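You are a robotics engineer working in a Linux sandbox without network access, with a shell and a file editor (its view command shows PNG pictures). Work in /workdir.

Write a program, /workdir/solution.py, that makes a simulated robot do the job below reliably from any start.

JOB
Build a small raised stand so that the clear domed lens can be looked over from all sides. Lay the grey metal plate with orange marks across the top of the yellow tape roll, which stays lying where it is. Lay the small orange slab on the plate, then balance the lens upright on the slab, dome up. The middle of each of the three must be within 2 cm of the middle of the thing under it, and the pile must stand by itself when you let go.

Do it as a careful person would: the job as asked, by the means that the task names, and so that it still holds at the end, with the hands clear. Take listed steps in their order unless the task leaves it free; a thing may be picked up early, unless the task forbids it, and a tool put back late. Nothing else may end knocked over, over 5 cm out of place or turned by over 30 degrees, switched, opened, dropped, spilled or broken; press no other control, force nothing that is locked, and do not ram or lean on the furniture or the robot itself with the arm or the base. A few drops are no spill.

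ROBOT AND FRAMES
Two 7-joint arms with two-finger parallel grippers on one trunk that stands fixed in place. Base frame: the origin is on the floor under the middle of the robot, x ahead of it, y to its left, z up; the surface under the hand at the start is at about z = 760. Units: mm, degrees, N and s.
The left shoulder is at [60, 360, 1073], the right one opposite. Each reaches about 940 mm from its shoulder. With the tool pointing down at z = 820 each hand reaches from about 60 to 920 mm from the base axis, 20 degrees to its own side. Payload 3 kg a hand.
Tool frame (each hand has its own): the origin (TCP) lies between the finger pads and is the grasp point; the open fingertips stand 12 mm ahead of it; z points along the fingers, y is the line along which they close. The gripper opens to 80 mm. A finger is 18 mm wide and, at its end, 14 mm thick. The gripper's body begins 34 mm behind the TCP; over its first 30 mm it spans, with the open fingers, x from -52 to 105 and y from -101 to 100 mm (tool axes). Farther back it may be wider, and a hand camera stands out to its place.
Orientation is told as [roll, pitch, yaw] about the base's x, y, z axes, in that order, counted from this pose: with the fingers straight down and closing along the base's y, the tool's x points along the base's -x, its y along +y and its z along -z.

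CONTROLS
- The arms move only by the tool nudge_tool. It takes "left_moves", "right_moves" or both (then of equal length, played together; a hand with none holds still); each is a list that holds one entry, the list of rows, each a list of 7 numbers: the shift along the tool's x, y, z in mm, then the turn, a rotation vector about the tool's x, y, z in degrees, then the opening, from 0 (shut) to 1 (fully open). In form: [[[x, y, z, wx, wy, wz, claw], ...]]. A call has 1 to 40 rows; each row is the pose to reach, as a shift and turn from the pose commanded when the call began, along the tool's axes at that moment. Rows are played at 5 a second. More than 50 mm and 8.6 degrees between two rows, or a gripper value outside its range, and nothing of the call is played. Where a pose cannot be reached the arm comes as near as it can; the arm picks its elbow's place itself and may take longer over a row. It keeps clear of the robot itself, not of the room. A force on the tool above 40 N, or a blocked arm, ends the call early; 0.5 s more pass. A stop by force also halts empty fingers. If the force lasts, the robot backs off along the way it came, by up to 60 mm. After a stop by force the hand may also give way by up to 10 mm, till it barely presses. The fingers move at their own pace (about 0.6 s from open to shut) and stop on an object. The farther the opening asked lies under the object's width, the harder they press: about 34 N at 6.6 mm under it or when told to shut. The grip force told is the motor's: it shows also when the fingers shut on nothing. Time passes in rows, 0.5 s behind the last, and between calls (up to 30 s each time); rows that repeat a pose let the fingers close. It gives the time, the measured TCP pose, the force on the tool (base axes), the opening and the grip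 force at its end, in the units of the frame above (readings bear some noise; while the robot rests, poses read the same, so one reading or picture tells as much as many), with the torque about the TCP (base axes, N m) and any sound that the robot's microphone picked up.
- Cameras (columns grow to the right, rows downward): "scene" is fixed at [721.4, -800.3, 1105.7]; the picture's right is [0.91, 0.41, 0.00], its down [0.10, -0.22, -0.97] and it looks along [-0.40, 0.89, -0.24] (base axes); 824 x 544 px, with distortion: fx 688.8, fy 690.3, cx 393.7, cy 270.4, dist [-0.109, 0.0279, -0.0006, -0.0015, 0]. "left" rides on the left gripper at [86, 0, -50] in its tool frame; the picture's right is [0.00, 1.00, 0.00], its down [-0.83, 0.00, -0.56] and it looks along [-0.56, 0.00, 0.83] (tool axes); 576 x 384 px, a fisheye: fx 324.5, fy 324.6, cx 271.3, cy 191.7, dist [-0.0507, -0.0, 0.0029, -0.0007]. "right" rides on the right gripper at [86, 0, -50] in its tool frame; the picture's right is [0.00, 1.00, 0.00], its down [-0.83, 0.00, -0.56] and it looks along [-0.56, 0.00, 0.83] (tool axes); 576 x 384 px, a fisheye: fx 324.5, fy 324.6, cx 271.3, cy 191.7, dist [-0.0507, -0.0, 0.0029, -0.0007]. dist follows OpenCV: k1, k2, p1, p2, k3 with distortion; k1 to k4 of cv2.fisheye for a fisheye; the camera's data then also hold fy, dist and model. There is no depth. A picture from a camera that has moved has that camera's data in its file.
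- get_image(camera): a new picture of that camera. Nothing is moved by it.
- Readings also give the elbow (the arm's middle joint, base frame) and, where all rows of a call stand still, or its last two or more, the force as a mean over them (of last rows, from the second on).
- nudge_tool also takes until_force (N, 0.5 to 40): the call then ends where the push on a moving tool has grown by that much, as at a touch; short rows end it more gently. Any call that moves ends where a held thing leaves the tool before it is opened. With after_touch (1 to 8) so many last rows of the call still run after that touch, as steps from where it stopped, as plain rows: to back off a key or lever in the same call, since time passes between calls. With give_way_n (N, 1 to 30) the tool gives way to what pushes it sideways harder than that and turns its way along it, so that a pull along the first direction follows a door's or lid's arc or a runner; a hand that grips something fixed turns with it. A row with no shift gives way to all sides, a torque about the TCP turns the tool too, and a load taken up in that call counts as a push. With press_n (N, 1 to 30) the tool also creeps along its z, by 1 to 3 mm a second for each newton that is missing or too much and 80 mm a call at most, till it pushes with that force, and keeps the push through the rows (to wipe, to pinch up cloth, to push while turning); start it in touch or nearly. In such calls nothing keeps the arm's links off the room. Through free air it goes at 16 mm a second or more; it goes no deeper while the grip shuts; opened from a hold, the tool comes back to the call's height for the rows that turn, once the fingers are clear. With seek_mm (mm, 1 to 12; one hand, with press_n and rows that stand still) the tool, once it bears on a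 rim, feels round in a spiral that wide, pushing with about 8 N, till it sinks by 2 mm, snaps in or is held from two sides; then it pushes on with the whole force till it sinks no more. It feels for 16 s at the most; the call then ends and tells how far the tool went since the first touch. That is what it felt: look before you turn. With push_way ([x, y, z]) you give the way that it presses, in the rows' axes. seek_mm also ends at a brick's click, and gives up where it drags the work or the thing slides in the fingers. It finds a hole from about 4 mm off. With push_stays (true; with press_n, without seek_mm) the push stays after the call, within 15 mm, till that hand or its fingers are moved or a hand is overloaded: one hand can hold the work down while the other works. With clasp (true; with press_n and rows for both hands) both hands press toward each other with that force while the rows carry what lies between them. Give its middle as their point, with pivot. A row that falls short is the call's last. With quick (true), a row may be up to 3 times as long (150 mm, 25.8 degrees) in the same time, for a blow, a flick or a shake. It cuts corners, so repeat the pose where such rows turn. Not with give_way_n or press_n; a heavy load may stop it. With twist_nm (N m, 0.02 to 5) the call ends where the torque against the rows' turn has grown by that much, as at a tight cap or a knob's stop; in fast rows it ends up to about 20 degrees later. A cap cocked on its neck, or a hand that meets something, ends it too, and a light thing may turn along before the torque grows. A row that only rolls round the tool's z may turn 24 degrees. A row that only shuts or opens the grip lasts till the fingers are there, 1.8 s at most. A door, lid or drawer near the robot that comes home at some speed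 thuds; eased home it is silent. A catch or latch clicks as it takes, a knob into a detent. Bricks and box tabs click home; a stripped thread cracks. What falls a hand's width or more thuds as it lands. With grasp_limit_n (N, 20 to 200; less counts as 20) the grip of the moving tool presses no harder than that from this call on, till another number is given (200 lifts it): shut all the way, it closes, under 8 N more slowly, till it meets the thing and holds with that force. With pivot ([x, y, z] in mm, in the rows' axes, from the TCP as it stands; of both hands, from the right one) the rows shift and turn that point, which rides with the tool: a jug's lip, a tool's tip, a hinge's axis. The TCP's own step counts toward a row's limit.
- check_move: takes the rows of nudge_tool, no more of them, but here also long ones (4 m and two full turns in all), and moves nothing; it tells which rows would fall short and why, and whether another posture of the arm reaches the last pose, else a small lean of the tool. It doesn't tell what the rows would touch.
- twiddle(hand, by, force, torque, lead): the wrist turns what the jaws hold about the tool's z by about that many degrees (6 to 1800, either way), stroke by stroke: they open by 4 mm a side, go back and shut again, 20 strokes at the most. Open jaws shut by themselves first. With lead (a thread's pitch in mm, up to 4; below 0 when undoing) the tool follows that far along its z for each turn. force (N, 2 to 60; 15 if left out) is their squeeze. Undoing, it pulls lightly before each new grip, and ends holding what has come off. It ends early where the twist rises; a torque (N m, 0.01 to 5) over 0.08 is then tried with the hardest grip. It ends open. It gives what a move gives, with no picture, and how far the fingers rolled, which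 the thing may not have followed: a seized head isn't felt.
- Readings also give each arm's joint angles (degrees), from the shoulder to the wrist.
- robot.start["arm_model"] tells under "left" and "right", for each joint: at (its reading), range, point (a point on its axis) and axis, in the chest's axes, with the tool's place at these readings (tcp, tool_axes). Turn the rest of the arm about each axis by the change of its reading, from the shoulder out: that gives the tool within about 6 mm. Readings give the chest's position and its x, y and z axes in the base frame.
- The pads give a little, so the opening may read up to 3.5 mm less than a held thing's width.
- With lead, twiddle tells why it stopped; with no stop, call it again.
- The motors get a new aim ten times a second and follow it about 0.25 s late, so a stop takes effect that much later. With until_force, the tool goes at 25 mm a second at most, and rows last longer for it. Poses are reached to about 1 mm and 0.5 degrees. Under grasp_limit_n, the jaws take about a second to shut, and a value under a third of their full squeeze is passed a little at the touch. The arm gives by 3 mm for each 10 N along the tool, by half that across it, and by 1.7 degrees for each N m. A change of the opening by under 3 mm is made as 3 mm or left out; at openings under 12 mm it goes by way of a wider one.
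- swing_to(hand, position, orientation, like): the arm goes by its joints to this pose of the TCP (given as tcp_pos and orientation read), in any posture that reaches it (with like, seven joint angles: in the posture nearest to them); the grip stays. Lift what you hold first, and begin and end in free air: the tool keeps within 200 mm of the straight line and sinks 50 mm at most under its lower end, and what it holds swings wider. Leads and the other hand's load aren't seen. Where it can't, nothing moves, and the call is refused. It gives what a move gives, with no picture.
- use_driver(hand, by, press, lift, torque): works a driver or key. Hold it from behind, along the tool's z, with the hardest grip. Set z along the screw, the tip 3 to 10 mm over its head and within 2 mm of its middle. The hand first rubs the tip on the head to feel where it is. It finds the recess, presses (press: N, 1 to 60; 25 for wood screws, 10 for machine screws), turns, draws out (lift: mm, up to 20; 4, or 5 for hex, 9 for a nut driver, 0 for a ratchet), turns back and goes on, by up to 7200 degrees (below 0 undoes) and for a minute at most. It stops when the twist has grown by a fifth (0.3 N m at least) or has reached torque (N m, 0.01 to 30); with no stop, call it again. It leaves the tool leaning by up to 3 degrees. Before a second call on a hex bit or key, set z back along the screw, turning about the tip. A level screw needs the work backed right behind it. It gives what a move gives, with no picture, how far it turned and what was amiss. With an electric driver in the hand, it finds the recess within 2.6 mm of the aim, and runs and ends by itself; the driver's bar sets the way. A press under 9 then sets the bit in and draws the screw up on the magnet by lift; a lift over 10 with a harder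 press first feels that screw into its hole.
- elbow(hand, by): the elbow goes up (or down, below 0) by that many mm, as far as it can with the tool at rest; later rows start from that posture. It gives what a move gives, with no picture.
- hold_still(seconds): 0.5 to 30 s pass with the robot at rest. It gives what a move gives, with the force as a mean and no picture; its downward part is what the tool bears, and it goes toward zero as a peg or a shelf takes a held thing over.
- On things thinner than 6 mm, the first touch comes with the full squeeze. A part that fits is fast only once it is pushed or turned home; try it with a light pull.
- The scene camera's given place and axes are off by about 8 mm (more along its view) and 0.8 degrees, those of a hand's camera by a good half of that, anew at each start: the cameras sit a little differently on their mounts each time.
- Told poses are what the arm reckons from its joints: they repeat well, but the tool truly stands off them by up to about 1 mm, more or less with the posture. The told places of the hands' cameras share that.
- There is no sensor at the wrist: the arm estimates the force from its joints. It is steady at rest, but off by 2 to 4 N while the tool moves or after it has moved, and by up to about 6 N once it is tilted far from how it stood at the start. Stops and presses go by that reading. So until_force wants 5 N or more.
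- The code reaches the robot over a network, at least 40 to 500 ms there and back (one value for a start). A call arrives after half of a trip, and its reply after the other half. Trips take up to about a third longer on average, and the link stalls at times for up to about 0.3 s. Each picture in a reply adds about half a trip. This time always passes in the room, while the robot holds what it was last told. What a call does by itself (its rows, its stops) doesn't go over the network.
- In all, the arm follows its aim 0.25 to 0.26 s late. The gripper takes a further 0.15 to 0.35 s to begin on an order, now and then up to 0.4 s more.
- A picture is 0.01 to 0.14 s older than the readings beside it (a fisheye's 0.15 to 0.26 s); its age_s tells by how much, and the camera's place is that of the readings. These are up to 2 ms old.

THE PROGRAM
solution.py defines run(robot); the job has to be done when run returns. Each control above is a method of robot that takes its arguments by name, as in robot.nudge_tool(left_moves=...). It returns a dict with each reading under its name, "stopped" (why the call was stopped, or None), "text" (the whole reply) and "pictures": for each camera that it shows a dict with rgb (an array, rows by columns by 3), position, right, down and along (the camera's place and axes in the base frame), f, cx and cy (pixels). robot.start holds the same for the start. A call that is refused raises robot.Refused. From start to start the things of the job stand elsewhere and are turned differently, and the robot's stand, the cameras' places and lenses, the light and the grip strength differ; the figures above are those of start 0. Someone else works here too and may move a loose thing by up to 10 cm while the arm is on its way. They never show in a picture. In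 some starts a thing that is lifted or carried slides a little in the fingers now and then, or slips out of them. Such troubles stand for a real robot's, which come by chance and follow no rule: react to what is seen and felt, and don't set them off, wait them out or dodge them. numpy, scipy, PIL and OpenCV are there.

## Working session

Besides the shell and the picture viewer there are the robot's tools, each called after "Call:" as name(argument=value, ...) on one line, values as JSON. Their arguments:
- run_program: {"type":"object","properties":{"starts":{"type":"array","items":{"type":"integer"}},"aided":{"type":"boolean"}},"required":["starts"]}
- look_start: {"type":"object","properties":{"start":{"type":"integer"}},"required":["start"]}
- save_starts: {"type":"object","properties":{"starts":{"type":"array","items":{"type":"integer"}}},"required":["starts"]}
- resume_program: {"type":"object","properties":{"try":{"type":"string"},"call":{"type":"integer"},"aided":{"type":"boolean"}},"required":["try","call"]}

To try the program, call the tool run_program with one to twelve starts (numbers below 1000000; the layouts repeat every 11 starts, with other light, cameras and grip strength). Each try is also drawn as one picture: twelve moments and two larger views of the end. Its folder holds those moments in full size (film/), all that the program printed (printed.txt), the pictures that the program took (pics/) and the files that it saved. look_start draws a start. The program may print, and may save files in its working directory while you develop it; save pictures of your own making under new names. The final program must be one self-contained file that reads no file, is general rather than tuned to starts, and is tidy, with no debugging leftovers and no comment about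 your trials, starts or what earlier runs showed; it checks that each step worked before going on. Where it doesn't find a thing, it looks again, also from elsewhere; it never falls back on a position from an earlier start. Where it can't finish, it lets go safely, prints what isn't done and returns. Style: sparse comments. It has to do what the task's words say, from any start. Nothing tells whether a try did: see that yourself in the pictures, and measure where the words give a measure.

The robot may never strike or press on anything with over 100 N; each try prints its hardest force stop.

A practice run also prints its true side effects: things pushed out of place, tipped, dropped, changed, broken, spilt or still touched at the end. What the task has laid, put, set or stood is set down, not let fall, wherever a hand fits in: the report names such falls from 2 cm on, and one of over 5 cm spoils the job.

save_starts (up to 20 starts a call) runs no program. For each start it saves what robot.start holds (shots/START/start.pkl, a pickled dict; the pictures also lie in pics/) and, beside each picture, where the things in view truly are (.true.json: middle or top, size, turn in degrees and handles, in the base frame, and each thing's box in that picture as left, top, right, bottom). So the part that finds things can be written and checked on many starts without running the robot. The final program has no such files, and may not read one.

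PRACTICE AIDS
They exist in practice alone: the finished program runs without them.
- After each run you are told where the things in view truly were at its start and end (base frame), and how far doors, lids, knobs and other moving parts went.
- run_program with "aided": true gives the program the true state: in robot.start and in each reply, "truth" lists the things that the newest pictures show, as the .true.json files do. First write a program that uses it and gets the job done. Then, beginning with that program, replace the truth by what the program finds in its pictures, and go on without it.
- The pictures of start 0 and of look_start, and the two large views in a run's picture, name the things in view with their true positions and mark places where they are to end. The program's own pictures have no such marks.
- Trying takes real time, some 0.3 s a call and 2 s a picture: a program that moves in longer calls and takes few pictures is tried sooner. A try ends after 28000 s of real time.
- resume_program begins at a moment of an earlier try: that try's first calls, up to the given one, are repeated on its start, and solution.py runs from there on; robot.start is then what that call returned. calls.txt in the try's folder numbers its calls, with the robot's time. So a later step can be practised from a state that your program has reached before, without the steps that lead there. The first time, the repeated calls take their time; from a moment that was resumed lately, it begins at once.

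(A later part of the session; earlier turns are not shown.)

View /workdir/view/a.png

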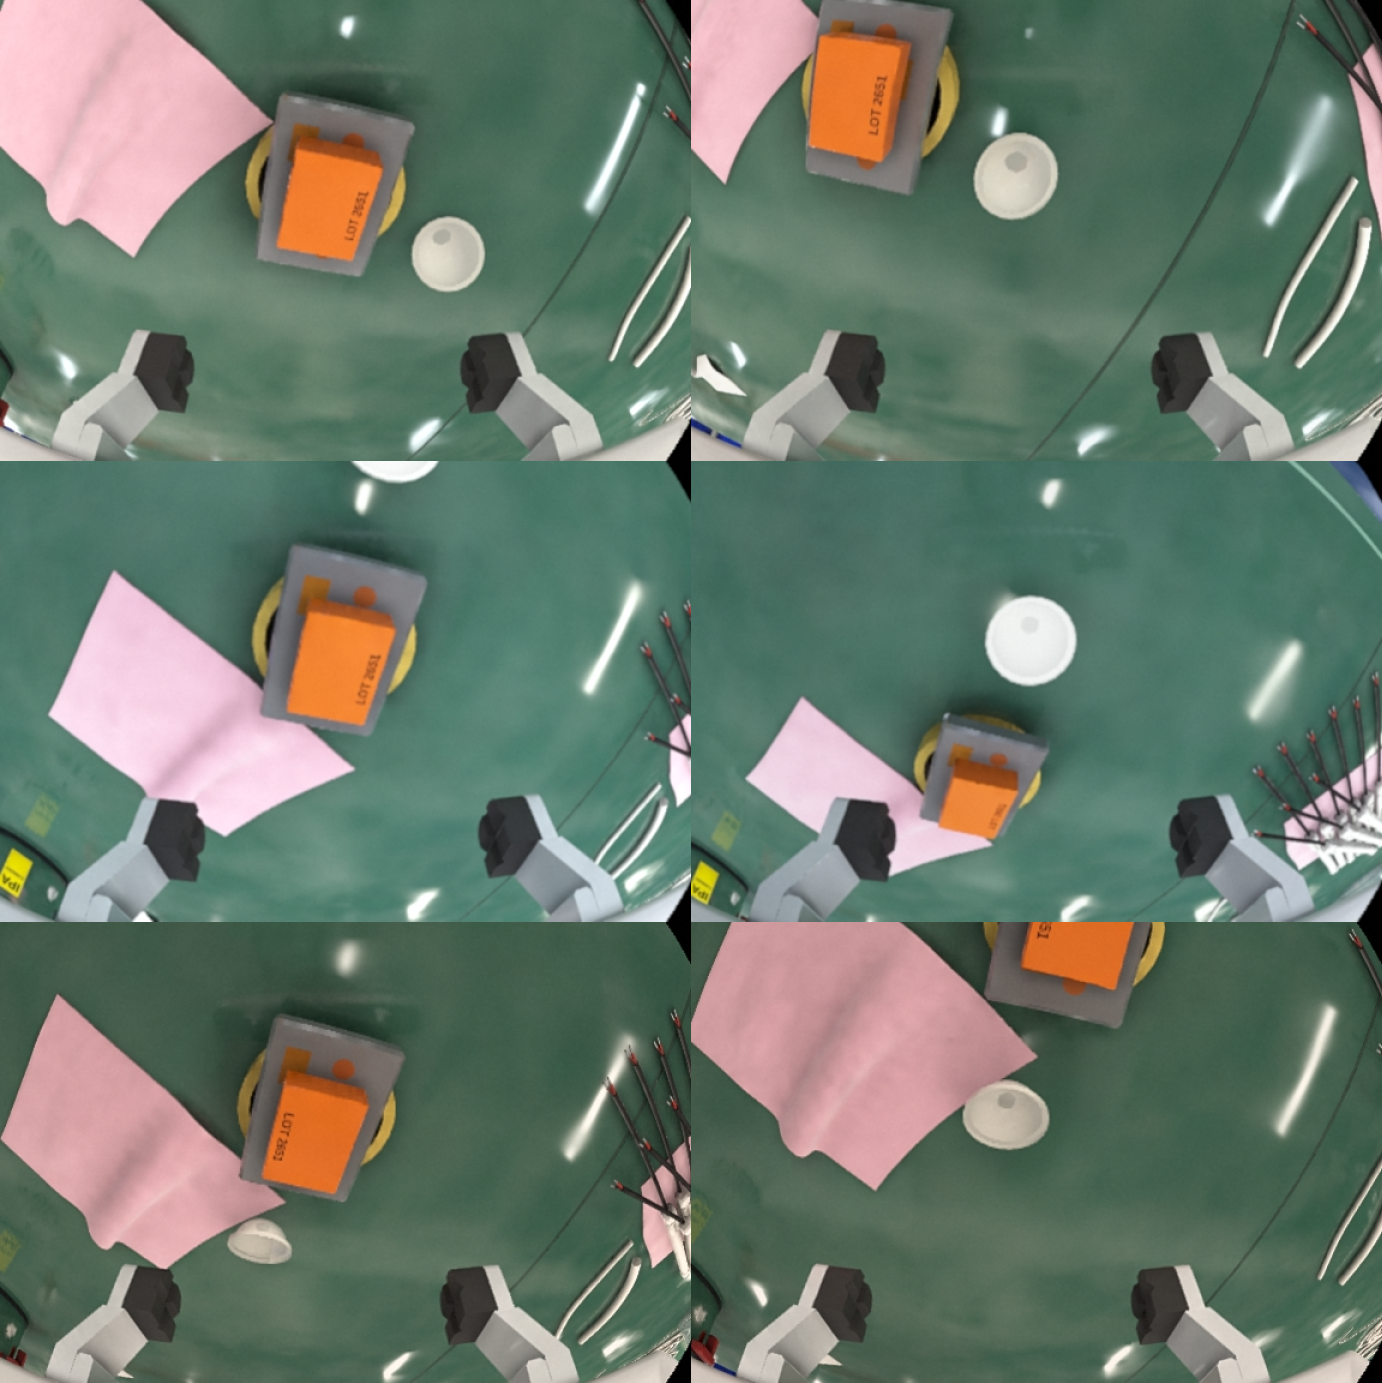

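```bash
cd /workdir && cat dev/vis.py
```

```text
"""Stacks plate, slab and lens on the tape roll, guided by the hand cameras and by touch."""
from dataclasses import dataclass, replace
from itertools import product

import cv2
import numpy as np
from scipy.spatial.transform import Rotation

BENCH = 760.0
TIP = 12.0
DOWN = np.diag([-1.0, 1.0, -1.0])
VIEW = 890.0
REACH = 770.0
GRIP_FORCE = 30
EMPTY = 10.0
SURE = 0.7
ROUNDS = 30
LOOKOUTS = [(480, 220, 1090, 30), (650, 220, 1060, 20), (400, 40, 1020, 25), (620, 40, 1020, 10),
            (400, 420, 1020, 25), (620, 420, 1020, 10)]

# A finger as the hand camera sees it, on the tool plane x = 9: (distance out from the pad's face, z).
PAD = np.array([(-1.5, 10.5), (9.5, 10.5), (9.5, -4), (0, -13.5), (-7, -13.5), (-7, -1)])
KNUCKLE = np.array([(9.5, 10.5), (14.5, 10.5), (14.5, -4), (27, -21), (27, -31), (7, -31), (0, -13.5), (9.5, -4)])


def tool_axes(rpy):
    return Rotation.from_euler("xyz", rpy, degrees=True).as_matrix() @ DOWN


def wrap(angle, period=360.0):
    return (angle + period / 2) % period - period / 2


def heading(angle):
    return np.array([np.cos(np.radians(angle)), np.sin(np.radians(angle))])


def ramp(value, low, high):
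    return np.clip((value - low) / (high - low), 0, 1)


def box(xs, ys, zs):
    return np.array([[x, y, z] for x in xs for y in ys for z in zs], float)


def grid(xs, ys):
    return np.stack(np.meshgrid(xs, ys), -1)


def rings(*levels):
    return np.array([[*(r * heading(a)), z] for r, z in levels for a in range(0, 360, 10)])


CELL = 5.0
CELLS = grid(np.arange(150, 950, CELL), np.arange(-700, 700, CELL))


@dataclass(eq=False)
class Shape:
    name: str
    points: np.ndarray
    colour: str
    size: tuple
    round: bool = False

    @property
    def height(self):
        return self.size[2]


DOME = rings((21, 0), (21, 2.5), *[(18 * c, 3 + 18 * s) for c, s in map(heading, range(0, 90, 12))])
ROLL = Shape("tape roll", rings((39.3, 0), (39.3, 14)), "yellow", (79, 79, 14), True)
PLATE = Shape("plate", np.vstack([box((-45, 45), (-30, 30), (1, 10)), box((-43, 43), (-28, 28), (0, 12))]),
              "pale", (90, 60, 12))
SLAB = Shape("slab", box((-25, 25), (-18, 18), (0, 16)), "orange", (50, 36, 16))
LENS = Shape("lens", DOME, "pale", (42, 42, 21), True)
BUMP = Shape("unseen obstacle", rings((5, 0), (5, 40)), "", (10, 10, 40), True)
PILE = [ROLL, PLATE, SLAB, LENS]


@dataclass
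class Seen:
    """A thing's pose (pos: the middle of its underside) and how well a picture bears it out."""
    shape: Shape
    pos: np.ndarray
    yaw: float = 0.0
    lean: tuple = (0.0, 0.0)
    score: float = 0.0
    visible: float = 0.0

    @property
    def xy(self):
        return self.pos[:2]

    @property
    def top(self):
        return self.points()[:, 2].max()

    @property
    def flat(self):
        return np.hypot(*self.lean) < 4

    def carry(self, points):
        turn = Rotation.from_rotvec([*self.lean, 0], degrees=True) * Rotation.from_euler("z", self.yaw, degrees=True)
        return turn.apply(points) + self.pos

    def points(self):
        return self.carry(self.shape.points)

    def distance(self, spots):
        """How far spots of the level plane lie outside the footprint (below 0: inside)."""
        offset, half = spots - self.xy, np.array(self.shape.size[:2]) / 2
        if self.shape.round:
            return np.linalg.norm(offset, axis=-1) - half[0]
        beyond = np.abs(offset @ np.c_[heading(self.yaw), heading(self.yaw + 90)]) - half
        return np.linalg.norm(np.maximum(beyond, 0), axis=-1) + np.minimum(beyond.max(-1), 0)


class View:
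    """A hand camera's picture with its colour maps."""

    def __init__(self, picture, tcp, axes, opening, mount=np.zeros(3)):
        self.picture, self.tcp, self.axes, self.opening = picture, np.array(tcp, float), axes, opening
        self.origin = picture["position"] + axes @ mount
        self.frame = np.array([picture["right"], picture["down"], picture["along"]])
        rgb = cv2.GaussianBlur(picture["rgb"].astype(np.float32), (0, 0), 0.7)
        self.free = cv2.erode((rgb.max(2) > 6).astype(np.uint8), np.ones((3, 3), np.uint8))
        for side in (-1, 1):
            for part in (PAD, KNUCKLE):
                self.hide(self.on_finger(side, part + 2 * np.sign(part - part.mean(0))))
        self.rgb = rgb = rgb / self.cast(rgb)
        hue, _, value = cv2.split(cv2.cvtColor(rgb, cv2.COLOR_RGB2HSV))
        sat = (value - rgb.min(2)) / (value + 6)
        self.value = value
        self.maps = {
            "orange": ramp(sat, 0.4, 0.7) * ramp(hue, 4, 10) * ramp(hue, 44, 32),
            "yellow": ramp(sat, 0.22, 0.42) * ramp(hue, 35, 42) * ramp(hue, 85, 62),
            "pale": -1.25 * np.log(np.maximum(sat, 0.05) + 0.06),
            "grey": ramp(sat, 0.22, 0.13),
            "vivid": ramp(sat, 0.52, 0.68),
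            "green": ramp(sat, 0.1, 0.18) * ramp(hue, 95, 115) * ramp(hue, 200, 180),
        }

    def on_finger(self, side, spots):
        y = side * (self.opening / 2 + spots[..., 0])
        return self.tcp + np.stack([np.full_like(y, 9), y, spots[..., 1]], -1) @ self.axes.T

    def cast(self, rgb):
        """The light's colour, from the white knuckles."""
        spots = grid(np.arange(6.0, 17), np.arange(-19.0, -9))
        white = np.vstack([self.sample(rgb, self.on_finger(side, spots)).reshape(-1, 3) for side in (-1, 1)])
        white = white[(white.max(1) < 250) & (white.min(1) > 0.7 * white.max(1)) & (white.min(1) > 50)]
        if len(white) < 5:
            return np.ones(3, np.float32)
        return np.median(white / white.mean(1, keepdims=True), axis=0)

    def project(self, points):
        p = self.picture
        local = (points - self.origin) @ self.frame.T
        radius = np.hypot(local[..., 0], local[..., 1]) + 1e-9
        angle = np.arctan2(radius, local[..., 2])
        bent = np.minimum(angle, 1.4)
        scale = angle * (1 + sum(k * bent ** (2 * i + 2) for i, k in enumerate(p["dist"]))) / radius
        return np.stack([p["cx"] + p["f"] * scale * local[..., 0], p["cy"] + p["fy"] * scale * local[..., 1]], -1)

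    def sample(self, image, points, border=cv2.BORDER_CONSTANT):
        pixels = self.project(points).astype(np.float32)
        return cv2.remap(image.astype(np.float32, copy=False), pixels, None, cv2.INTER_LINEAR, borderMode=border)

    def hide(self, points, free=None):
        i, j = np.triu_indices(len(points), 1) if len(points) < 20 else (0, 0)
        pixels = self.project(np.vstack([points, (points[i] + points[j]) / 2]))
        cv2.fillConvexPoly(self.free if free is None else free, cv2.convexHull(np.round(pixels).astype(np.int32)), 0)

    def uncovered(self, things):
        free = self.free.copy()
        for thing in things:
            self.hide(thing.carry(thing.shape.points * [1.06, 1.06, 1]), free)
        return free.astype(np.float32)

    def mount_error(self):
        """Where the camera truly sits, relative to its assumed place (tool axes), judged by the open fingers."""
        step, play, corner = 0.25, 22, np.array([-12, -20])
        template = np.full((144, 168), 0.35, np.float32)
        for part, level in ((KNUCKLE, 1), (PAD, 0)):
            cv2.fillPoly(template, [np.round((part - corner) / step).astype(np.int32)], level)
        spots = corner - play + step * grid(*[np.arange(n + 2 * play / step) for n in template.shape[::-1]])
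        across, pulls, match = [], [], 1.0
        for side in (-1, 1):
            patch = self.sample(np.log(self.value + 10), self.on_finger(side, spots), cv2.BORDER_REPLICATE)
            _, peak, _, at = cv2.minMaxLoc(cv2.matchTemplate(patch, template, cv2.TM_CCOEFF_NORMED))
            true = self.on_finger(side, np.array([7.0, -2.0]))
            seeming = self.on_finger(side, np.array([7.0, -2.0]) + np.array(at) * step - play)
            ray = (seeming - self.origin) / np.linalg.norm(seeming - self.origin)
            across.append(np.eye(3) - np.outer(ray, ray))
            pulls.append(across[-1] @ (true - self.origin))
            match = min(match, peak)
        return self.axes.T @ np.linalg.solve(sum(across), sum(pulls)), match

    def outline(self, seen, count=72):
        """Points along the thing's silhouette, and their outward directions in the level plane."""
        points = seen.points()
        depth = self.origin[2] - points[:, 2]
        flat = (points[:, :2] - self.origin[:2]) / depth[:, None]
        order = cv2.convexHull((flat * 500).astype(np.float32), returnPoints=False).ravel()
        order = np.r_[order, order[0]]
        edges = np.diff(flat[order], axis=0)
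        lengths = np.linalg.norm(edges, axis=1) + 1e-9
        run = np.r_[0, np.cumsum(lengths)]
        at = (np.arange(count) + 0.5) / count * run[-1]
        edge = np.searchsorted(run, at) - 1
        normals = edges[edge] @ [[0, -1], [1, 0]] / lengths[edge, None]
        return np.stack([np.interp(at, run, column) for column in points[order].T], 1), normals

    def fit(self, guess, reach=10.0, behind=(), on=None, z_play=0.3, lean_play=0.01):
        """Draws the thing's outline to the colour edges near it; `behind` lists what may cover it."""
        free = self.uncovered(behind)
        colour = self.maps[guess.shape.colour]
        pixel = np.linalg.norm(guess.pos - self.origin) / self.picture["f"]
        step, near = max(0.25, pixel / 2), max(2.2 if guess.shape is ROLL else 1.5, 1.3 * pixel)
        stiffness = 1 / np.array([30, 30, z_play, 0.01 if guess.shape.round else 30, lean_play, lean_play])
        moved, seen = np.zeros(6), guess
        spans = [reach, reach, *np.geomspace(reach, 1.5 * near, 4), near]
        for k, span in enumerate(spans):
            points, normals = self.outline(seen)
            n = int(np.ceil(span / step))
            offsets = np.arange(-n - 4, n + 5) * step
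            probes = points[:, None] + offsets[:, None] * np.c_[normals, np.zeros(len(normals))][:, None]
            kernel = np.array([[1, 1, 1, 0, 0, 0, -1, -1, -1]], np.float32) / 3
            clear = cv2.erode(self.sample(free, probes), np.ones((1, 9), np.uint8))[:, 4:-4] > 0.9
            drop = cv2.filter2D(self.sample(colour, probes), -1, kernel)[:, 4:-4] * clear
            offsets = offsets[4:-4]
            best = np.argmax(drop * np.exp(-0.5 * (offsets / span) ** 2), axis=1)
            strength, gap, shown = ramp(drop[np.arange(len(best)), best], 0.15, 0.45), offsets[best], clear[:, n]
            if k == len(spans) - 1 or np.count_nonzero(strength) < 8:
                break
            arm = points[:, :2] - seen.xy
            rise = (normals * (points[:, :2] - self.origin[:2])).sum(1) / (self.origin[2] - points[:, 2])
            spin = arm[:, 0] * normals[:, 1] - arm[:, 1] * normals[:, 0]
            slope = np.c_[normals, rise, np.radians(np.c_[spin, rise * arm[:, 1], -rise * arm[:, 0]])]
            change = np.zeros(6)
            for _ in range(3):
                weight = strength / (1 + ((gap - slope @ change) / (0.3 * span)) ** 2) / 3
                change = np.linalg.solve(slope.T * weight @ slope + np.diag(stiffness ** 2),
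                                         slope.T * weight @ gap - stiffness ** 2 * moved)
            moved += change
            seen = replace(guess, pos=guess.pos + moved[:3], yaw=guess.yaw + moved[3], lean=guess.lean + moved[4:])
        if seen.shape is LENS and on and on.distance(seen.xy) < 5:
            # Glass shows no edge against the grey plate, so only the stretches against the slab count.
            shown &= self.sample(self.maps["vivid"], probes[:, None, n + 8])[:, 0] > 0.5
        agree = strength * (np.abs(gap) < near)
        score = agree[shown].sum() / max(shown.sum(), 12) * self.look_of(seen, behind)
        return replace(seen, score=score, visible=shown.mean())

    def look_of(self, seen, behind=()):
        """From 0 to 1: whether the colours inside the outline are the thing's own."""
        shape = seen.shape
        if shape is ROLL:
            spots = rings((36, 14))
        elif shape.round:
            spots = rings((5, 8), (11, 8), (16, 6))
        else:
            spots = box(*[np.linspace(-0.42, 0.42, 12) * side for side in shape.size[:2]], (shape.height,))
        spots = seen.carry(spots)[None]
        shown = self.sample(self.uncovered(behind), spots) > 0.9
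        if shown.sum() < 5:
            return 1.0
        share = {name: self.sample(self.maps[name], spots)[shown].mean() for name in self.maps}
        if shape is PLATE:
            return ramp(share["grey"] + share["orange"], 0.5, 0.8) * ramp(share["grey"], 0.2, 0.5) * \
                (0.7 + 0.3 * ramp(share["orange"], 0, 0.03))
        if shape.round and shape is not ROLL:
            return ramp(share["green"], 0.7, 0.3) * ramp(share["vivid"], 0.15, 0.05)
        return ramp(share[shape.colour], 0.2, 0.6)

    def search(self, shape, z, middle, radius, behind=(), tries=4, **play):
        """Fits of the shape, standing at height z, to the likeliest spots within a square; the best first."""
        cell = 3.0
        span = np.arange(-radius - 72, radius + 73, cell)
        spots = np.dstack([middle + grid(span, span), np.full((len(span),) * 2, z + 0.6 * shape.height)])
        shown = (self.sample(self.uncovered(behind), spots) > 0.9).astype(np.float32)
        colour = self.maps["grey"] + self.maps["orange"] if shape is PLATE else self.maps[shape.colour]
        colour = self.sample(colour, spots) * shown

        def mean(region):
            kernel = (region / region.sum()).astype(np.float32)
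            cover = cv2.filter2D(shown, -1, kernel)
            return cv2.filter2D(colour, -1, kernel) / (cover + 0.01), cover

        yaws, merits = [0] if shape.round else range(0, 180, 15), []
        for yaw in yaws:
            out = Seen(shape, np.zeros(3), yaw).distance(grid(*[np.arange(-24, 25) * cell] * 2))
            inside, cover = mean((out < -1) & (out > (-8 if shape is ROLL else -99)))
            merits.append((inside - mean((out > 3) & (out < 14))[0]) * (cover > 0.4))
        steep = np.linalg.norm(spots[..., :2] - self.origin[:2], axis=2) < 1.6 * (self.origin[2] - z)
        merit = np.max(merits, axis=0) * steep * (np.abs(spots[..., :2] - middle).max(2) <= radius)
        peaks = np.argwhere((merit == cv2.dilate(merit, np.ones((11, 11), np.uint8))) & (merit > 0.15))
        found = []
        for row, column in sorted(peaks, key=lambda peak: -merit[tuple(peak)])[:tries]:
            yaw = yaws[np.argmax([m[row, column] for m in merits])]
            fits = [self.fit(Seen(shape, np.r_[spots[row, column, :2], z], yaw + turn), 12, behind, **play)
                    for turn in ([0] if shape.round else [0, 90, -35, 35])]
            found.append(self.fit(max(fits, key=lambda seen: seen.score), 5, behind, **play))
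        return sorted(found, key=lambda seen: -seen.score)
```

```bash
cd /workdir && cat dev/main.py
```

```text
def lookup(chart, spots):
    cells = np.clip(np.round((spots - CELLS[0, 0]) / CELL).astype(int), 0, np.array(chart.shape[::-1]) - 1)
    return chart[cells[..., 1], cells[..., 0]]


class Setback(Exception):
    """A step did not work out; the job goes on from a fresh look."""


class Arm:
    def __init__(self, robot, side):
        self.robot, self.side, self.state = robot, side, robot.start
        self.shoulder = np.array(robot.start["arm_model"][side]["point"][0][:2])
        self.sign = np.sign(self.shoulder[1])
        self.mount, self.mounts = np.zeros(3), []
        self.opening, self.shut = 80.0, False

    @property
    def pose(self):
        return np.r_[self.state[f"{self.side}_tcp_pos"], self.state[f"{self.side}_orientation"]]

    @property
    def width(self):
        return self.state[f"{self.side}_grip_width"]

    def stretch(self, spots):
        return np.linalg.norm(spots - self.shoulder, axis=-1)

    def easy_yaw(self, spot, yaw=None):
        """The yaw that suits the wrist at this spot, or the half turn of a given yaw that is nearest to it."""
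        x, y = spot - self.shoulder
        easy = 0.8 * np.degrees(np.arctan2(y, x)) - 10
        return easy if yaw is None else easy + wrap(yaw - easy, 180)

    def play(self, rows, **options):
        claw = 0.0 if self.shut else self.opening / 80
        moves = [[[float(value) for value in (*row, claw)] for row in rows]]
        try:
            self.state = self.robot.nudge_tool(**{f"{self.side}_moves": moves}, **options)
        except self.robot.Refused as refusal:
            raise Setback(f"a move was refused ({refusal})")
        stopped = self.state["stopped"]
        if stopped and self.shut and np.any(rows):
            # The width only tells whether a thing is still held once the fingers have come to rest.
            self.grip(True)
        return stopped

    def follow(self, goals, step=45, **options):
        """Goes through poses (x, y, z, roll, pitch, yaw); returns what stopped it, if anything did."""
        poses = [self.pose]
        for goal in goals:
            change = goal - poses[-1]
            count = int(max(np.linalg.norm(change[:3]) / step, np.abs(change[3:]).sum() / 8)) + 1
            poses += list(np.linspace(poses[-1], goal, count + 1)[1:])
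        for first in range(1, len(poses), 20):
            part, here, back = poses[first:first + 20], self.pose[:3], tool_axes(self.pose[3:]).T
            rows = [[*back @ (pose[:3] - here), *Rotation.from_matrix(back @ tool_axes(pose[3:])).as_rotvec(True)]
                    for pose in part]
            stopped = self.play(rows, **options)
            if stopped:
                return stopped
            if np.linalg.norm(self.pose[:3] - part[-1][:3]) > 6:
                return "the arm fell short"

    def move(self, xy=None, z=None, yaw=None, pitch=0.0, **options):
        now = self.pose
        goal = np.r_[now[:2] if xy is None else xy, now[2] if z is None else z, 0, pitch, now[5] if yaw is None else yaw]
        return self.follow([goal], **options)

    def feel_down(self, z, step=2.0):
        return self.move(z=z, step=step, until_force=5)

    def grip(self, shut):
        self.shut = shut
        self.play(np.zeros((3, 6)), grasp_limit_n=GRIP_FORCE)

    def rise(self, z):
        if self.pose[2] < z - 5:
            self.follow([np.r_[self.pose[:2], z, self.pose[3:]]], step=30)

    def park(self):
        self.rise(1000)
        self.move((350, 500 * self.sign), 1080, 0)

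    def view(self, picture):
        return View(picture, self.pose[:3], tool_axes(self.pose[3:]), self.width, self.mount)

    def picture(self):
        return self.robot.get_image(camera=self.side)["pictures"][self.side]

    def look(self):
        return self.view(self.picture())

    def calibrate(self, picture):
        """Refines the camera's place on its mount from a picture of the open fingers."""
        for _ in range(2):
            error, match = self.view(picture).mount_error()
            self.mount = self.mount + error
        if match > 0.45 and np.linalg.norm(self.mount) < 20:
            self.mounts.append(self.mount)
        self.mount = np.median(self.mounts, axis=0) if self.mounts else np.zeros(3)


@dataclass
class Grasp:
    """How the hand takes a thing, in the thing's own terms."""
    turn: float
    width: float
    gap: float
    slide: float
    height: float

    def spot(self, seen):
        return seen.xy + self.slide * heading(seen.yaw + self.turn)

    def fingers(self, seen):
        along, across = heading(seen.yaw + self.turn), heading(seen.yaw + self.turn + 90)
        out = self.width / 2 + self.gap + np.linspace(-2, 16, 10)
        return self.spot(seen) + grid(np.linspace(-10, 10, 11), np.r_[-out, out]) @ [along, across]


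class Job:
    def __init__(self, robot):
        self.robot = robot
        self.arms = sorted((Arm(robot, side) for side in ("left", "right")), key=lambda arm: arm.sign * arm.pose[1])
        self.bare = np.zeros(CELLS.shape[:2], np.float32)
        self.known, self.leads = {}, {shape: [] for shape in PILE}
        self.pile, self.bumps, self.disturbed = [], [], True

    def use(self, arm):
        if arm is not self.arm:
            self.arm.park()
            self.arm = arm
        return arm

    def arm_for(self, *spots):
        def stretch(arm):
            return arm.stretch(np.array(spots)).max()

        return self.arm if stretch(self.arm) < REACH - 60 else min(self.arms, key=stretch)

    def others(self, shape):
        return [seen for other, seen in self.known.items() if other is not shape]

    def chart(self, view):
        """Notes where the picture shows bare bench."""
        steep = np.linalg.norm(CELLS - view.origin[:2], axis=2) < 1.8 * (view.origin[2] - BENCH)
        green = view.sample(view.maps["green"] * view.free, np.dstack([CELLS, np.full(steep.shape, BENCH)]))
        self.bare = np.maximum(self.bare, green * steep)

    def room(self, load):
        """For each cell, how far the bench is free around it, with the load taken away."""
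        free = (self.bare > 0.5) | (self.known[load].distance(CELLS) < 15)
        free = cv2.morphologyEx(free.astype(np.uint8), cv2.MORPH_CLOSE, np.ones((3, 3), np.uint8))
        room = CELL * cv2.distanceTransform(free, cv2.DIST_L2, 3)
        return np.min([room, *[other.distance(CELLS) for other in self.others(load)]], axis=0)

    def free_spot(self, load, near, arms):
        cost = np.linalg.norm(CELLS - near, axis=2) + 20 * np.maximum(0, 90 - self.room(load))
        cost += sum(20 * np.maximum(0, arm.stretch(CELLS) - REACH + 60) for arm in arms)
        return CELLS[np.unravel_index(np.argmin(cost), cost.shape)]

    def route(self, load, start, goal):
        """Spots along a straight or once bent way that keeps the load over bare bench."""
        room, radius = self.room(load), np.hypot(*load.size[:2]) / 2

        def way(corner, step):
            return np.vstack([np.linspace(a, b, int(np.linalg.norm(b - a) / step) + 2)[1:]
                              for a, b in ((start, corner), (corner, goal))])

        def cost(corner):
            spots = way(corner, 5)
            steps = np.linalg.norm(np.diff(spots, axis=0, prepend=[start]), axis=1)
            return steps @ (1 + 3 * ramp(lookup(room, spots), radius + 10, 0))

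        middle = (start + goal) / 2
        corners = (middle + grid(*[np.arange(-200, 201, 25)] * 2)).reshape(-1, 2)
        corners = corners[(lookup(room, corners) > radius) & (self.arm.stretch(corners) < REACH)]
        return way(min([middle, *corners], key=cost), 24)

    def scan(self, arm, xy, z, pitch):
        """Looks the bench over from high up."""
        self.use(arm).rise(VIEW)
        arm.opening = 80
        arm.move(xy, z, 0, pitch)
        picture = arm.picture()
        arm.calibrate(picture)
        view = arm.view(picture)
        self.chart(view)
        for shape in PILE:
            found = view.search(shape, BENCH, view.origin[:2] + [60, 0], 450, tries=7 if shape is LENS else 3)
            self.leads[shape] += [seen for seen in found if seen.score > 0.45 and seen.visible > 0.4]

    def ranked(self, shape):
        """The sightings from high up, those that several pictures agree on first."""
        leads = self.leads[shape]
        return sorted(leads, key=lambda lead: -lead.score - sum(
            other.score ** 4 for other in leads if np.linalg.norm(other.xy - lead.xy) < 15))

    def survey(self):
        for arm in self.arms:
            arm.calibrate(self.robot.start["pictures"][arm.side])
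            for x, y, z, pitch in LOOKOUTS[:2]:
                self.scan(arm, (x, y * arm.sign), z, pitch)
        self.known = {shape: self.ranked(shape)[0] for shape in PILE if self.leads[shape]}

    def likely_spots(self, shape):
        """Where it was last seen, where else it seemed to be, and then what new looks from elsewhere turn up."""
        last = self.known[shape].xy if shape in self.known else None
        if last is not None:
            yield last
        yield from [lead.xy for lead in self.ranked(shape) if lead.score > SURE][:4]
        lookouts = [(arm, np.array([x, y * arm.sign]), z, pitch) for x, y, z, pitch in LOOKOUTS for arm in self.arms]
        if last is not None:
            lookouts.sort(key=lambda lookout: np.linalg.norm(lookout[1] - last))
        for lookout in lookouts:
            self.leads[shape] = []
            self.scan(*lookout)
            yield from [lead.xy for lead in self.ranked(shape)][:3]

    def identify(self, view, shape, middle, above):
        """The thing's pose near a spot: as last seen, on what it belongs on, on the bench, or else leaning."""
        under = self.known.get(PILE[PILE.index(shape) - 1]) if shape is not ROLL else None
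        expected = [view.fit(self.known[shape], 10, above, under)] if shape in self.known else []
        if under and np.linalg.norm(under.xy - middle) < 150:
            expected += view.search(shape, under.top, under.xy, 25 if shape is LENS else 50, above, on=under)
        fits = [seen for seen in expected + view.search(shape, BENCH, middle, 130, above)
                if seen.visible > (0.15 if shape is ROLL else 0.25)]
        if not fits:
            return None
        best = max(fits, key=lambda seen: seen.score + 0.1 * any(seen is other for other in expected))
        if best.score < 0.95 and under and not stands_on(best, under):
            loose = [view.fit(seen, 10, above, under, z_play=10, lean_play=15) for seen in fits if seen.score > 0.25]
            best = max([best, *[seen for seen in loose if seen.score > best.score + 0.05]], key=lambda s: s.score)
        return best if best.score > SURE else None

    def observe(self, arm, spot, wanted):
        """Looks closely at a spot; returns the picture and the things in it, found from the top down."""
        self.use(arm).rise(VIEW)
        arm.opening = 80
        arm.move(spot, VIEW, arm.easy_yaw(spot))
        view, sight = arm.look(), {}
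        self.chart(view)
        for shape in reversed(PILE):
            before = self.known.get(shape)
            if before and shape is not wanted and np.linalg.norm(before.xy - spot) > 220:
                continue
            seen = self.identify(view, shape, spot, list(sight.values()))
            if seen:
                sight[shape] = seen
                if before is None or np.linalg.norm(seen.xy - spot) < 60 or np.linalg.norm(seen.xy - before.xy) > 12:
                    self.known[shape] = seen
        return view, sight

    def locate(self, shape, *goal):
        """Brings a hand over the thing, if possible one that also reaches the goal."""
        tried = []
        for spot in self.likely_spots(shape):
            if any(np.linalg.norm(spot - other) < 20 for other in tried):
                continue
            tried.append(spot)
            for _ in range(3):
                arm = self.arm_for(spot, *goal)
                if arm.stretch(np.array([spot, *goal])).max() > REACH:
                    arm = self.arm_for(spot)
                view, sight = self.observe(arm, spot, shape)
                if shape not in sight:
                    break
                if np.linalg.norm(sight[shape].xy - spot) < 25:
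                    return view, sight
                spot = sight[shape].xy
        raise LookupError(f"the {shape.name} was not found")

    def inspect(self):
        """Notes the things that stand properly on one another, from the roll up."""
        sight = self.locate(ROLL)[1]
        self.pile = [sight[ROLL]]
        self.disturbed = False
        for shape in PILE[1:]:
            if shape not in sight or not stands_on(sight[shape], self.pile[-1]):
                break
            self.pile.append(sight[shape])

    def plan_grasp(self, view, seen):
        """The grasp that suits best among those that leave the fingers room, if there is one."""
        length, width, _ = seen.shape.size
        if seen.shape.round:
            sides = [(turn, width, [0]) for turn in range(0, 180, 15)]
        else:
            sides = [(0, width, np.linspace(-1, 1, 5) * (length / 2 - 17)), (90, length, [0])]
        grasps = [Grasp(turn, span, gap, slide, height) for turn, span, slides in sides
                  for gap, slide, height in product((10, 6, 4), slides, [-2] if seen.shape is LENS else [3, 7])
                  if span + 2 * gap <= 80]
        dark = (1 - view.maps["green"]) * view.uncovered([seen]) * (view.value < np.median(view.value))
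        bare = np.maximum(self.bare, seen.distance(CELLS) < 12)
        obstacles = [(other, other.top) for other in self.others(seen.shape) + self.bumps]
        easy = self.arm.easy_yaw(seen.xy)

        def room(grasp):
            return min([other.distance(grasp.fingers(seen)).min() for other, top in obstacles
                        if top > seen.pos[2] + grasp.height - 2], default=99)

        def cost(grasp):
            feet = grasp.fingers(seen)
            covered = np.maximum(view.sample(dark, np.dstack([feet, np.full(feet.shape[:2], BENCH)])),
                                 1 - lookup(bare, feet)).mean()
            awkward = abs(wrap(seen.yaw + grasp.turn - easy, 180)) / 60 if seen.shape.round else grasp.turn / 30
            return (10 * max(0, 5 - room(grasp)) + 10 * ramp(covered, 0.03, 0.3) * (seen.pos[2] < BENCH + 5)
                    + awkward + 0.3 * abs(grasp.slide) + grasp.height - 0.4 * grasp.gap)

        best = min(grasps, key=cost)
        return best if room(best) > 1 or seen.pos[2] > BENCH + 10 else None

    def pull_clear(self, seen):
        """Draws a thing away from what it touches, with the shut fingertips on its top."""
        arm, room = self.arm, self.room(seen.shape)
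        yaw = max(range(0, 360, 15), key=lambda a: lookup(room, seen.xy + np.outer([25, 50, 75], heading(a))).sum())
        way, lead = heading(yaw), np.arange(40)
        lead = lead[seen.distance(seen.xy + np.outer(lead, way)) < -13].max() * (not seen.shape.round)
        spot = seen.carry([0, 0, seen.shape.height])[:2] + lead * way
        arm.shut = self.disturbed = True
        arm.move(spot, self.hover_height(seen), arm.easy_yaw(spot, yaw), step=20)
        if arm.feel_down(BENCH + TIP + 4, step=3):
            arm.move(spot + 45 * way, step=6, press_n=6)
        self.known[seen.shape] = replace(seen, pos=np.r_[seen.xy + 45 * way, BENCH], lean=(0.0, 0.0))
        self.let_go()

    def hover_height(self, seen):
        near = [other.top for other in self.others(seen.shape) if other.distance(seen.xy) < 80]
        return max(seen.top, BENCH + 21, *near) + TIP + 15

    def pick(self, view, seen):
        """Grips the thing where it lies and returns it as gripped."""
        arm, grasp = self.arm, self.plan_grasp(view, seen)
        if grasp is None or not (seen.flat or seen.shape is LENS):
            self.pull_clear(seen)
            raise Setback(f"the {seen.shape.name} had to be drawn clear first")
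        arm.opening = grasp.width + 2 * grasp.gap
        above = self.hover_height(seen)
        for _ in range(4):
            if arm.move(grasp.spot(seen), above, arm.easy_yaw(seen.xy, seen.yaw + grasp.turn), step=30):
                raise Setback(f"the hand did not get over the {seen.shape.name}")
            play = {} if seen.flat else dict(z_play=3, lean_play=5)
            before, seen = seen, arm.look().fit(seen, 10, **play)
            if seen.score < SURE - 0.1:
                raise Setback(f"the {seen.shape.name} is no longer under the hand")
            if np.linalg.norm(seen.xy - before.xy) < 3:
                break
        self.known[seen.shape] = seen
        z = seen.pos[2] + grasp.height + TIP
        arm.move(grasp.spot(seen), above - 3, arm.easy_yaw(seen.xy, seen.yaw + grasp.turn))
        if seen.shape is LENS:
            # Only the thin flange gives a hold, so the fingertips go down till they touch.
            arm.feel_down(z + 8, step=5) or arm.feel_down(z - 1, step=1.5)
        else:
            arm.feel_down(z, step=4)
        if arm.pose[2] > z + 6:
            self.bumps += [Seen(BUMP, np.r_[foot.mean((0, 1)), BENCH]) for foot in np.split(grasp.fingers(seen), 2)]
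            raise Setback(f"the fingers met something beside the {seen.shape.name}")
        arm.grip(True)
        self.disturbed = True
        if not -12 < arm.width - grasp.width < 4:
            raise Setback(f"the grip on the {seen.shape.name} failed")
        self.bumps = []
        along = heading(arm.pose[5])
        return replace(seen, pos=np.r_[arm.pose[:2] + along * (along @ (seen.xy - arm.pose[:2])), seen.pos[2]])

    def carry(self, held, goal, turn=0.0):
        """Takes the held thing to just above the goal, as low as what lies on the way allows."""
        arm, start, shape = self.arm, self.arm.pose, held.shape
        turn = arm.easy_yaw(goal, start[5] + turn) - start[5]
        spots = np.vstack([held.xy, self.route(shape, held.xy, goal)])
        heights = np.full(len(spots), BENCH + 38)
        for other in self.others(shape):
            heights = np.maximum(heights, (other.top + 12) * (other.distance(spots) < shape.size[0] / 2 + 45))
        turns = np.linspace(0, turn, len(spots))
        offsets = Rotation.from_euler("z", turns[:, None], degrees=True).apply(start[:3] - held.pos)
        poses = np.c_[np.c_[spots, heights] + offsets, np.zeros((len(spots), 2)), start[5] + turns]
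        stopped = arm.follow(poses[:1], step=15) or arm.follow(poses[1:], step=32)
        self.known[shape] = replace(held, pos=np.r_[arm.pose[:2], BENCH], lean=(0.0, 0.0))
        if stopped or arm.width < EMPTY:
            raise Setback(f"carrying the {shape.name} ended early: {stopped or 'the fingers are empty'}")
        return replace(held, pos=arm.pose[:3] - offsets[-1], yaw=held.yaw + turn)

    def let_go(self):
        """Sets down whatever the hand holds, right where it is, and withdraws upward."""
        arm = self.arm
        if arm.shut and arm.width > EMPTY:
            arm.feel_down(BENCH + TIP - 3)
        if arm.shut and arm.width > EMPTY:
            arm.opening = min(arm.width + 11, 80)
            arm.grip(False)
        arm.rise(VIEW)
        arm.shut = False

    def set_aside(self, held, near, arms):
        spot = self.free_spot(held.shape, near, arms)
        self.carry(held, spot)
        self.let_go()

    def place(self, held, support):
        """Centres the held thing over its support by sight and sets it down by touch."""
        arm, origin = self.arm, held.xy
        for _ in range(3):
            # The slab goes in line with the plate; with the lens, the fingers stay beside the slab.
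            turn = 0 if support.shape.round else support.yaw - (arm.pose[5] if held.shape.round else held.yaw)
            held = self.carry(held, support.xy, turn)
            view = arm.look()
            in_hand = view.fit(held, 8, z_play=3)
            if in_hand.score < 0.6:
                in_hand = held
            if np.linalg.norm(in_hand.xy - held.xy) > 4:
                held = replace(held, pos=np.r_[in_hand.xy, held.pos[2]])
            support = view.fit(support, 8, [in_hand])
            if support.score < SURE - 0.1 or support.visible < 0.15:
                moved = view.search(support.shape, support.pos[2], support.xy, 130, [in_hand])
                if not moved or moved[0].score < SURE + 0.1 or moved[0].visible < 0.2:
                    break
                support = moved[0]
            self.known[support.shape] = support
            if np.linalg.norm(support.xy - held.xy) < 12:
                arm.move(arm.pose[:2] + support.xy - held.xy)
                self.known[held.shape] = replace(held, pos=np.r_[support.xy, support.top])
                return self.let_go()
        self.set_aside(held, origin, [arm])
        raise Setback(f"the place for the {held.shape.name} has changed")

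    def stack(self, shape, support):
        view, sight = self.locate(shape, support.xy)
        seen = sight[shape]
        if stands_on(seen, support):
            self.disturbed = True
            return
        for cover in reversed(PILE[PILE.index(shape) + 1:]):
            if cover in sight and sight[cover].pos[2] > seen.pos[2] + 5 and seen.distance(sight[cover].xy) < 10:
                return self.set_aside(self.pick(view, sight[cover]), seen.xy, [self.arm])
        held = self.pick(view, seen)
        if self.arm.stretch(support.xy) > REACH + 15 and self.arm is not self.arm_for(support.xy):
            self.set_aside(held, (seen.xy + support.xy) / 2, self.arms)
        elif not seen.flat:
            self.set_aside(held, seen.xy, [self.arm])
        else:
            self.place(held, support)

    def build(self):
        self.survey()
        for _ in range(ROUNDS):
            try:
                if self.disturbed:
                    self.inspect()
                if len(self.pile) == len(PILE):
                    return
                self.stack(PILE[len(self.pile)], self.pile[-1])
            except Setback as setback:
                print(f"Looking again: {setback}.")
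                self.let_go()
        self.inspect()


def stands_on(upper, lower):
    return upper.flat and abs(upper.pos[2] - lower.top) < 5 and np.linalg.norm(upper.xy - lower.xy) < 14


def run(robot):
    job = Job(robot)
    try:
        job.build()
    except (Setback, LookupError) as trouble:
        print(f"Giving up: {trouble}.")
    job.let_go()
    job.arm.park()
    for lower, upper in zip(job.pile, job.pile[1:]):
        offset = np.linalg.norm(upper.xy - lower.xy)
        print(f"The {upper.shape.name} lies on the {lower.shape.name}, {offset:.0f} mm from its middle.")
    for lower, upper in list(zip(PILE, PILE[1:]))[max(len(job.pile) - 1, 0):]:
        print(f"Not done: the {upper.name} is not in place on the {lower.name}.")
```

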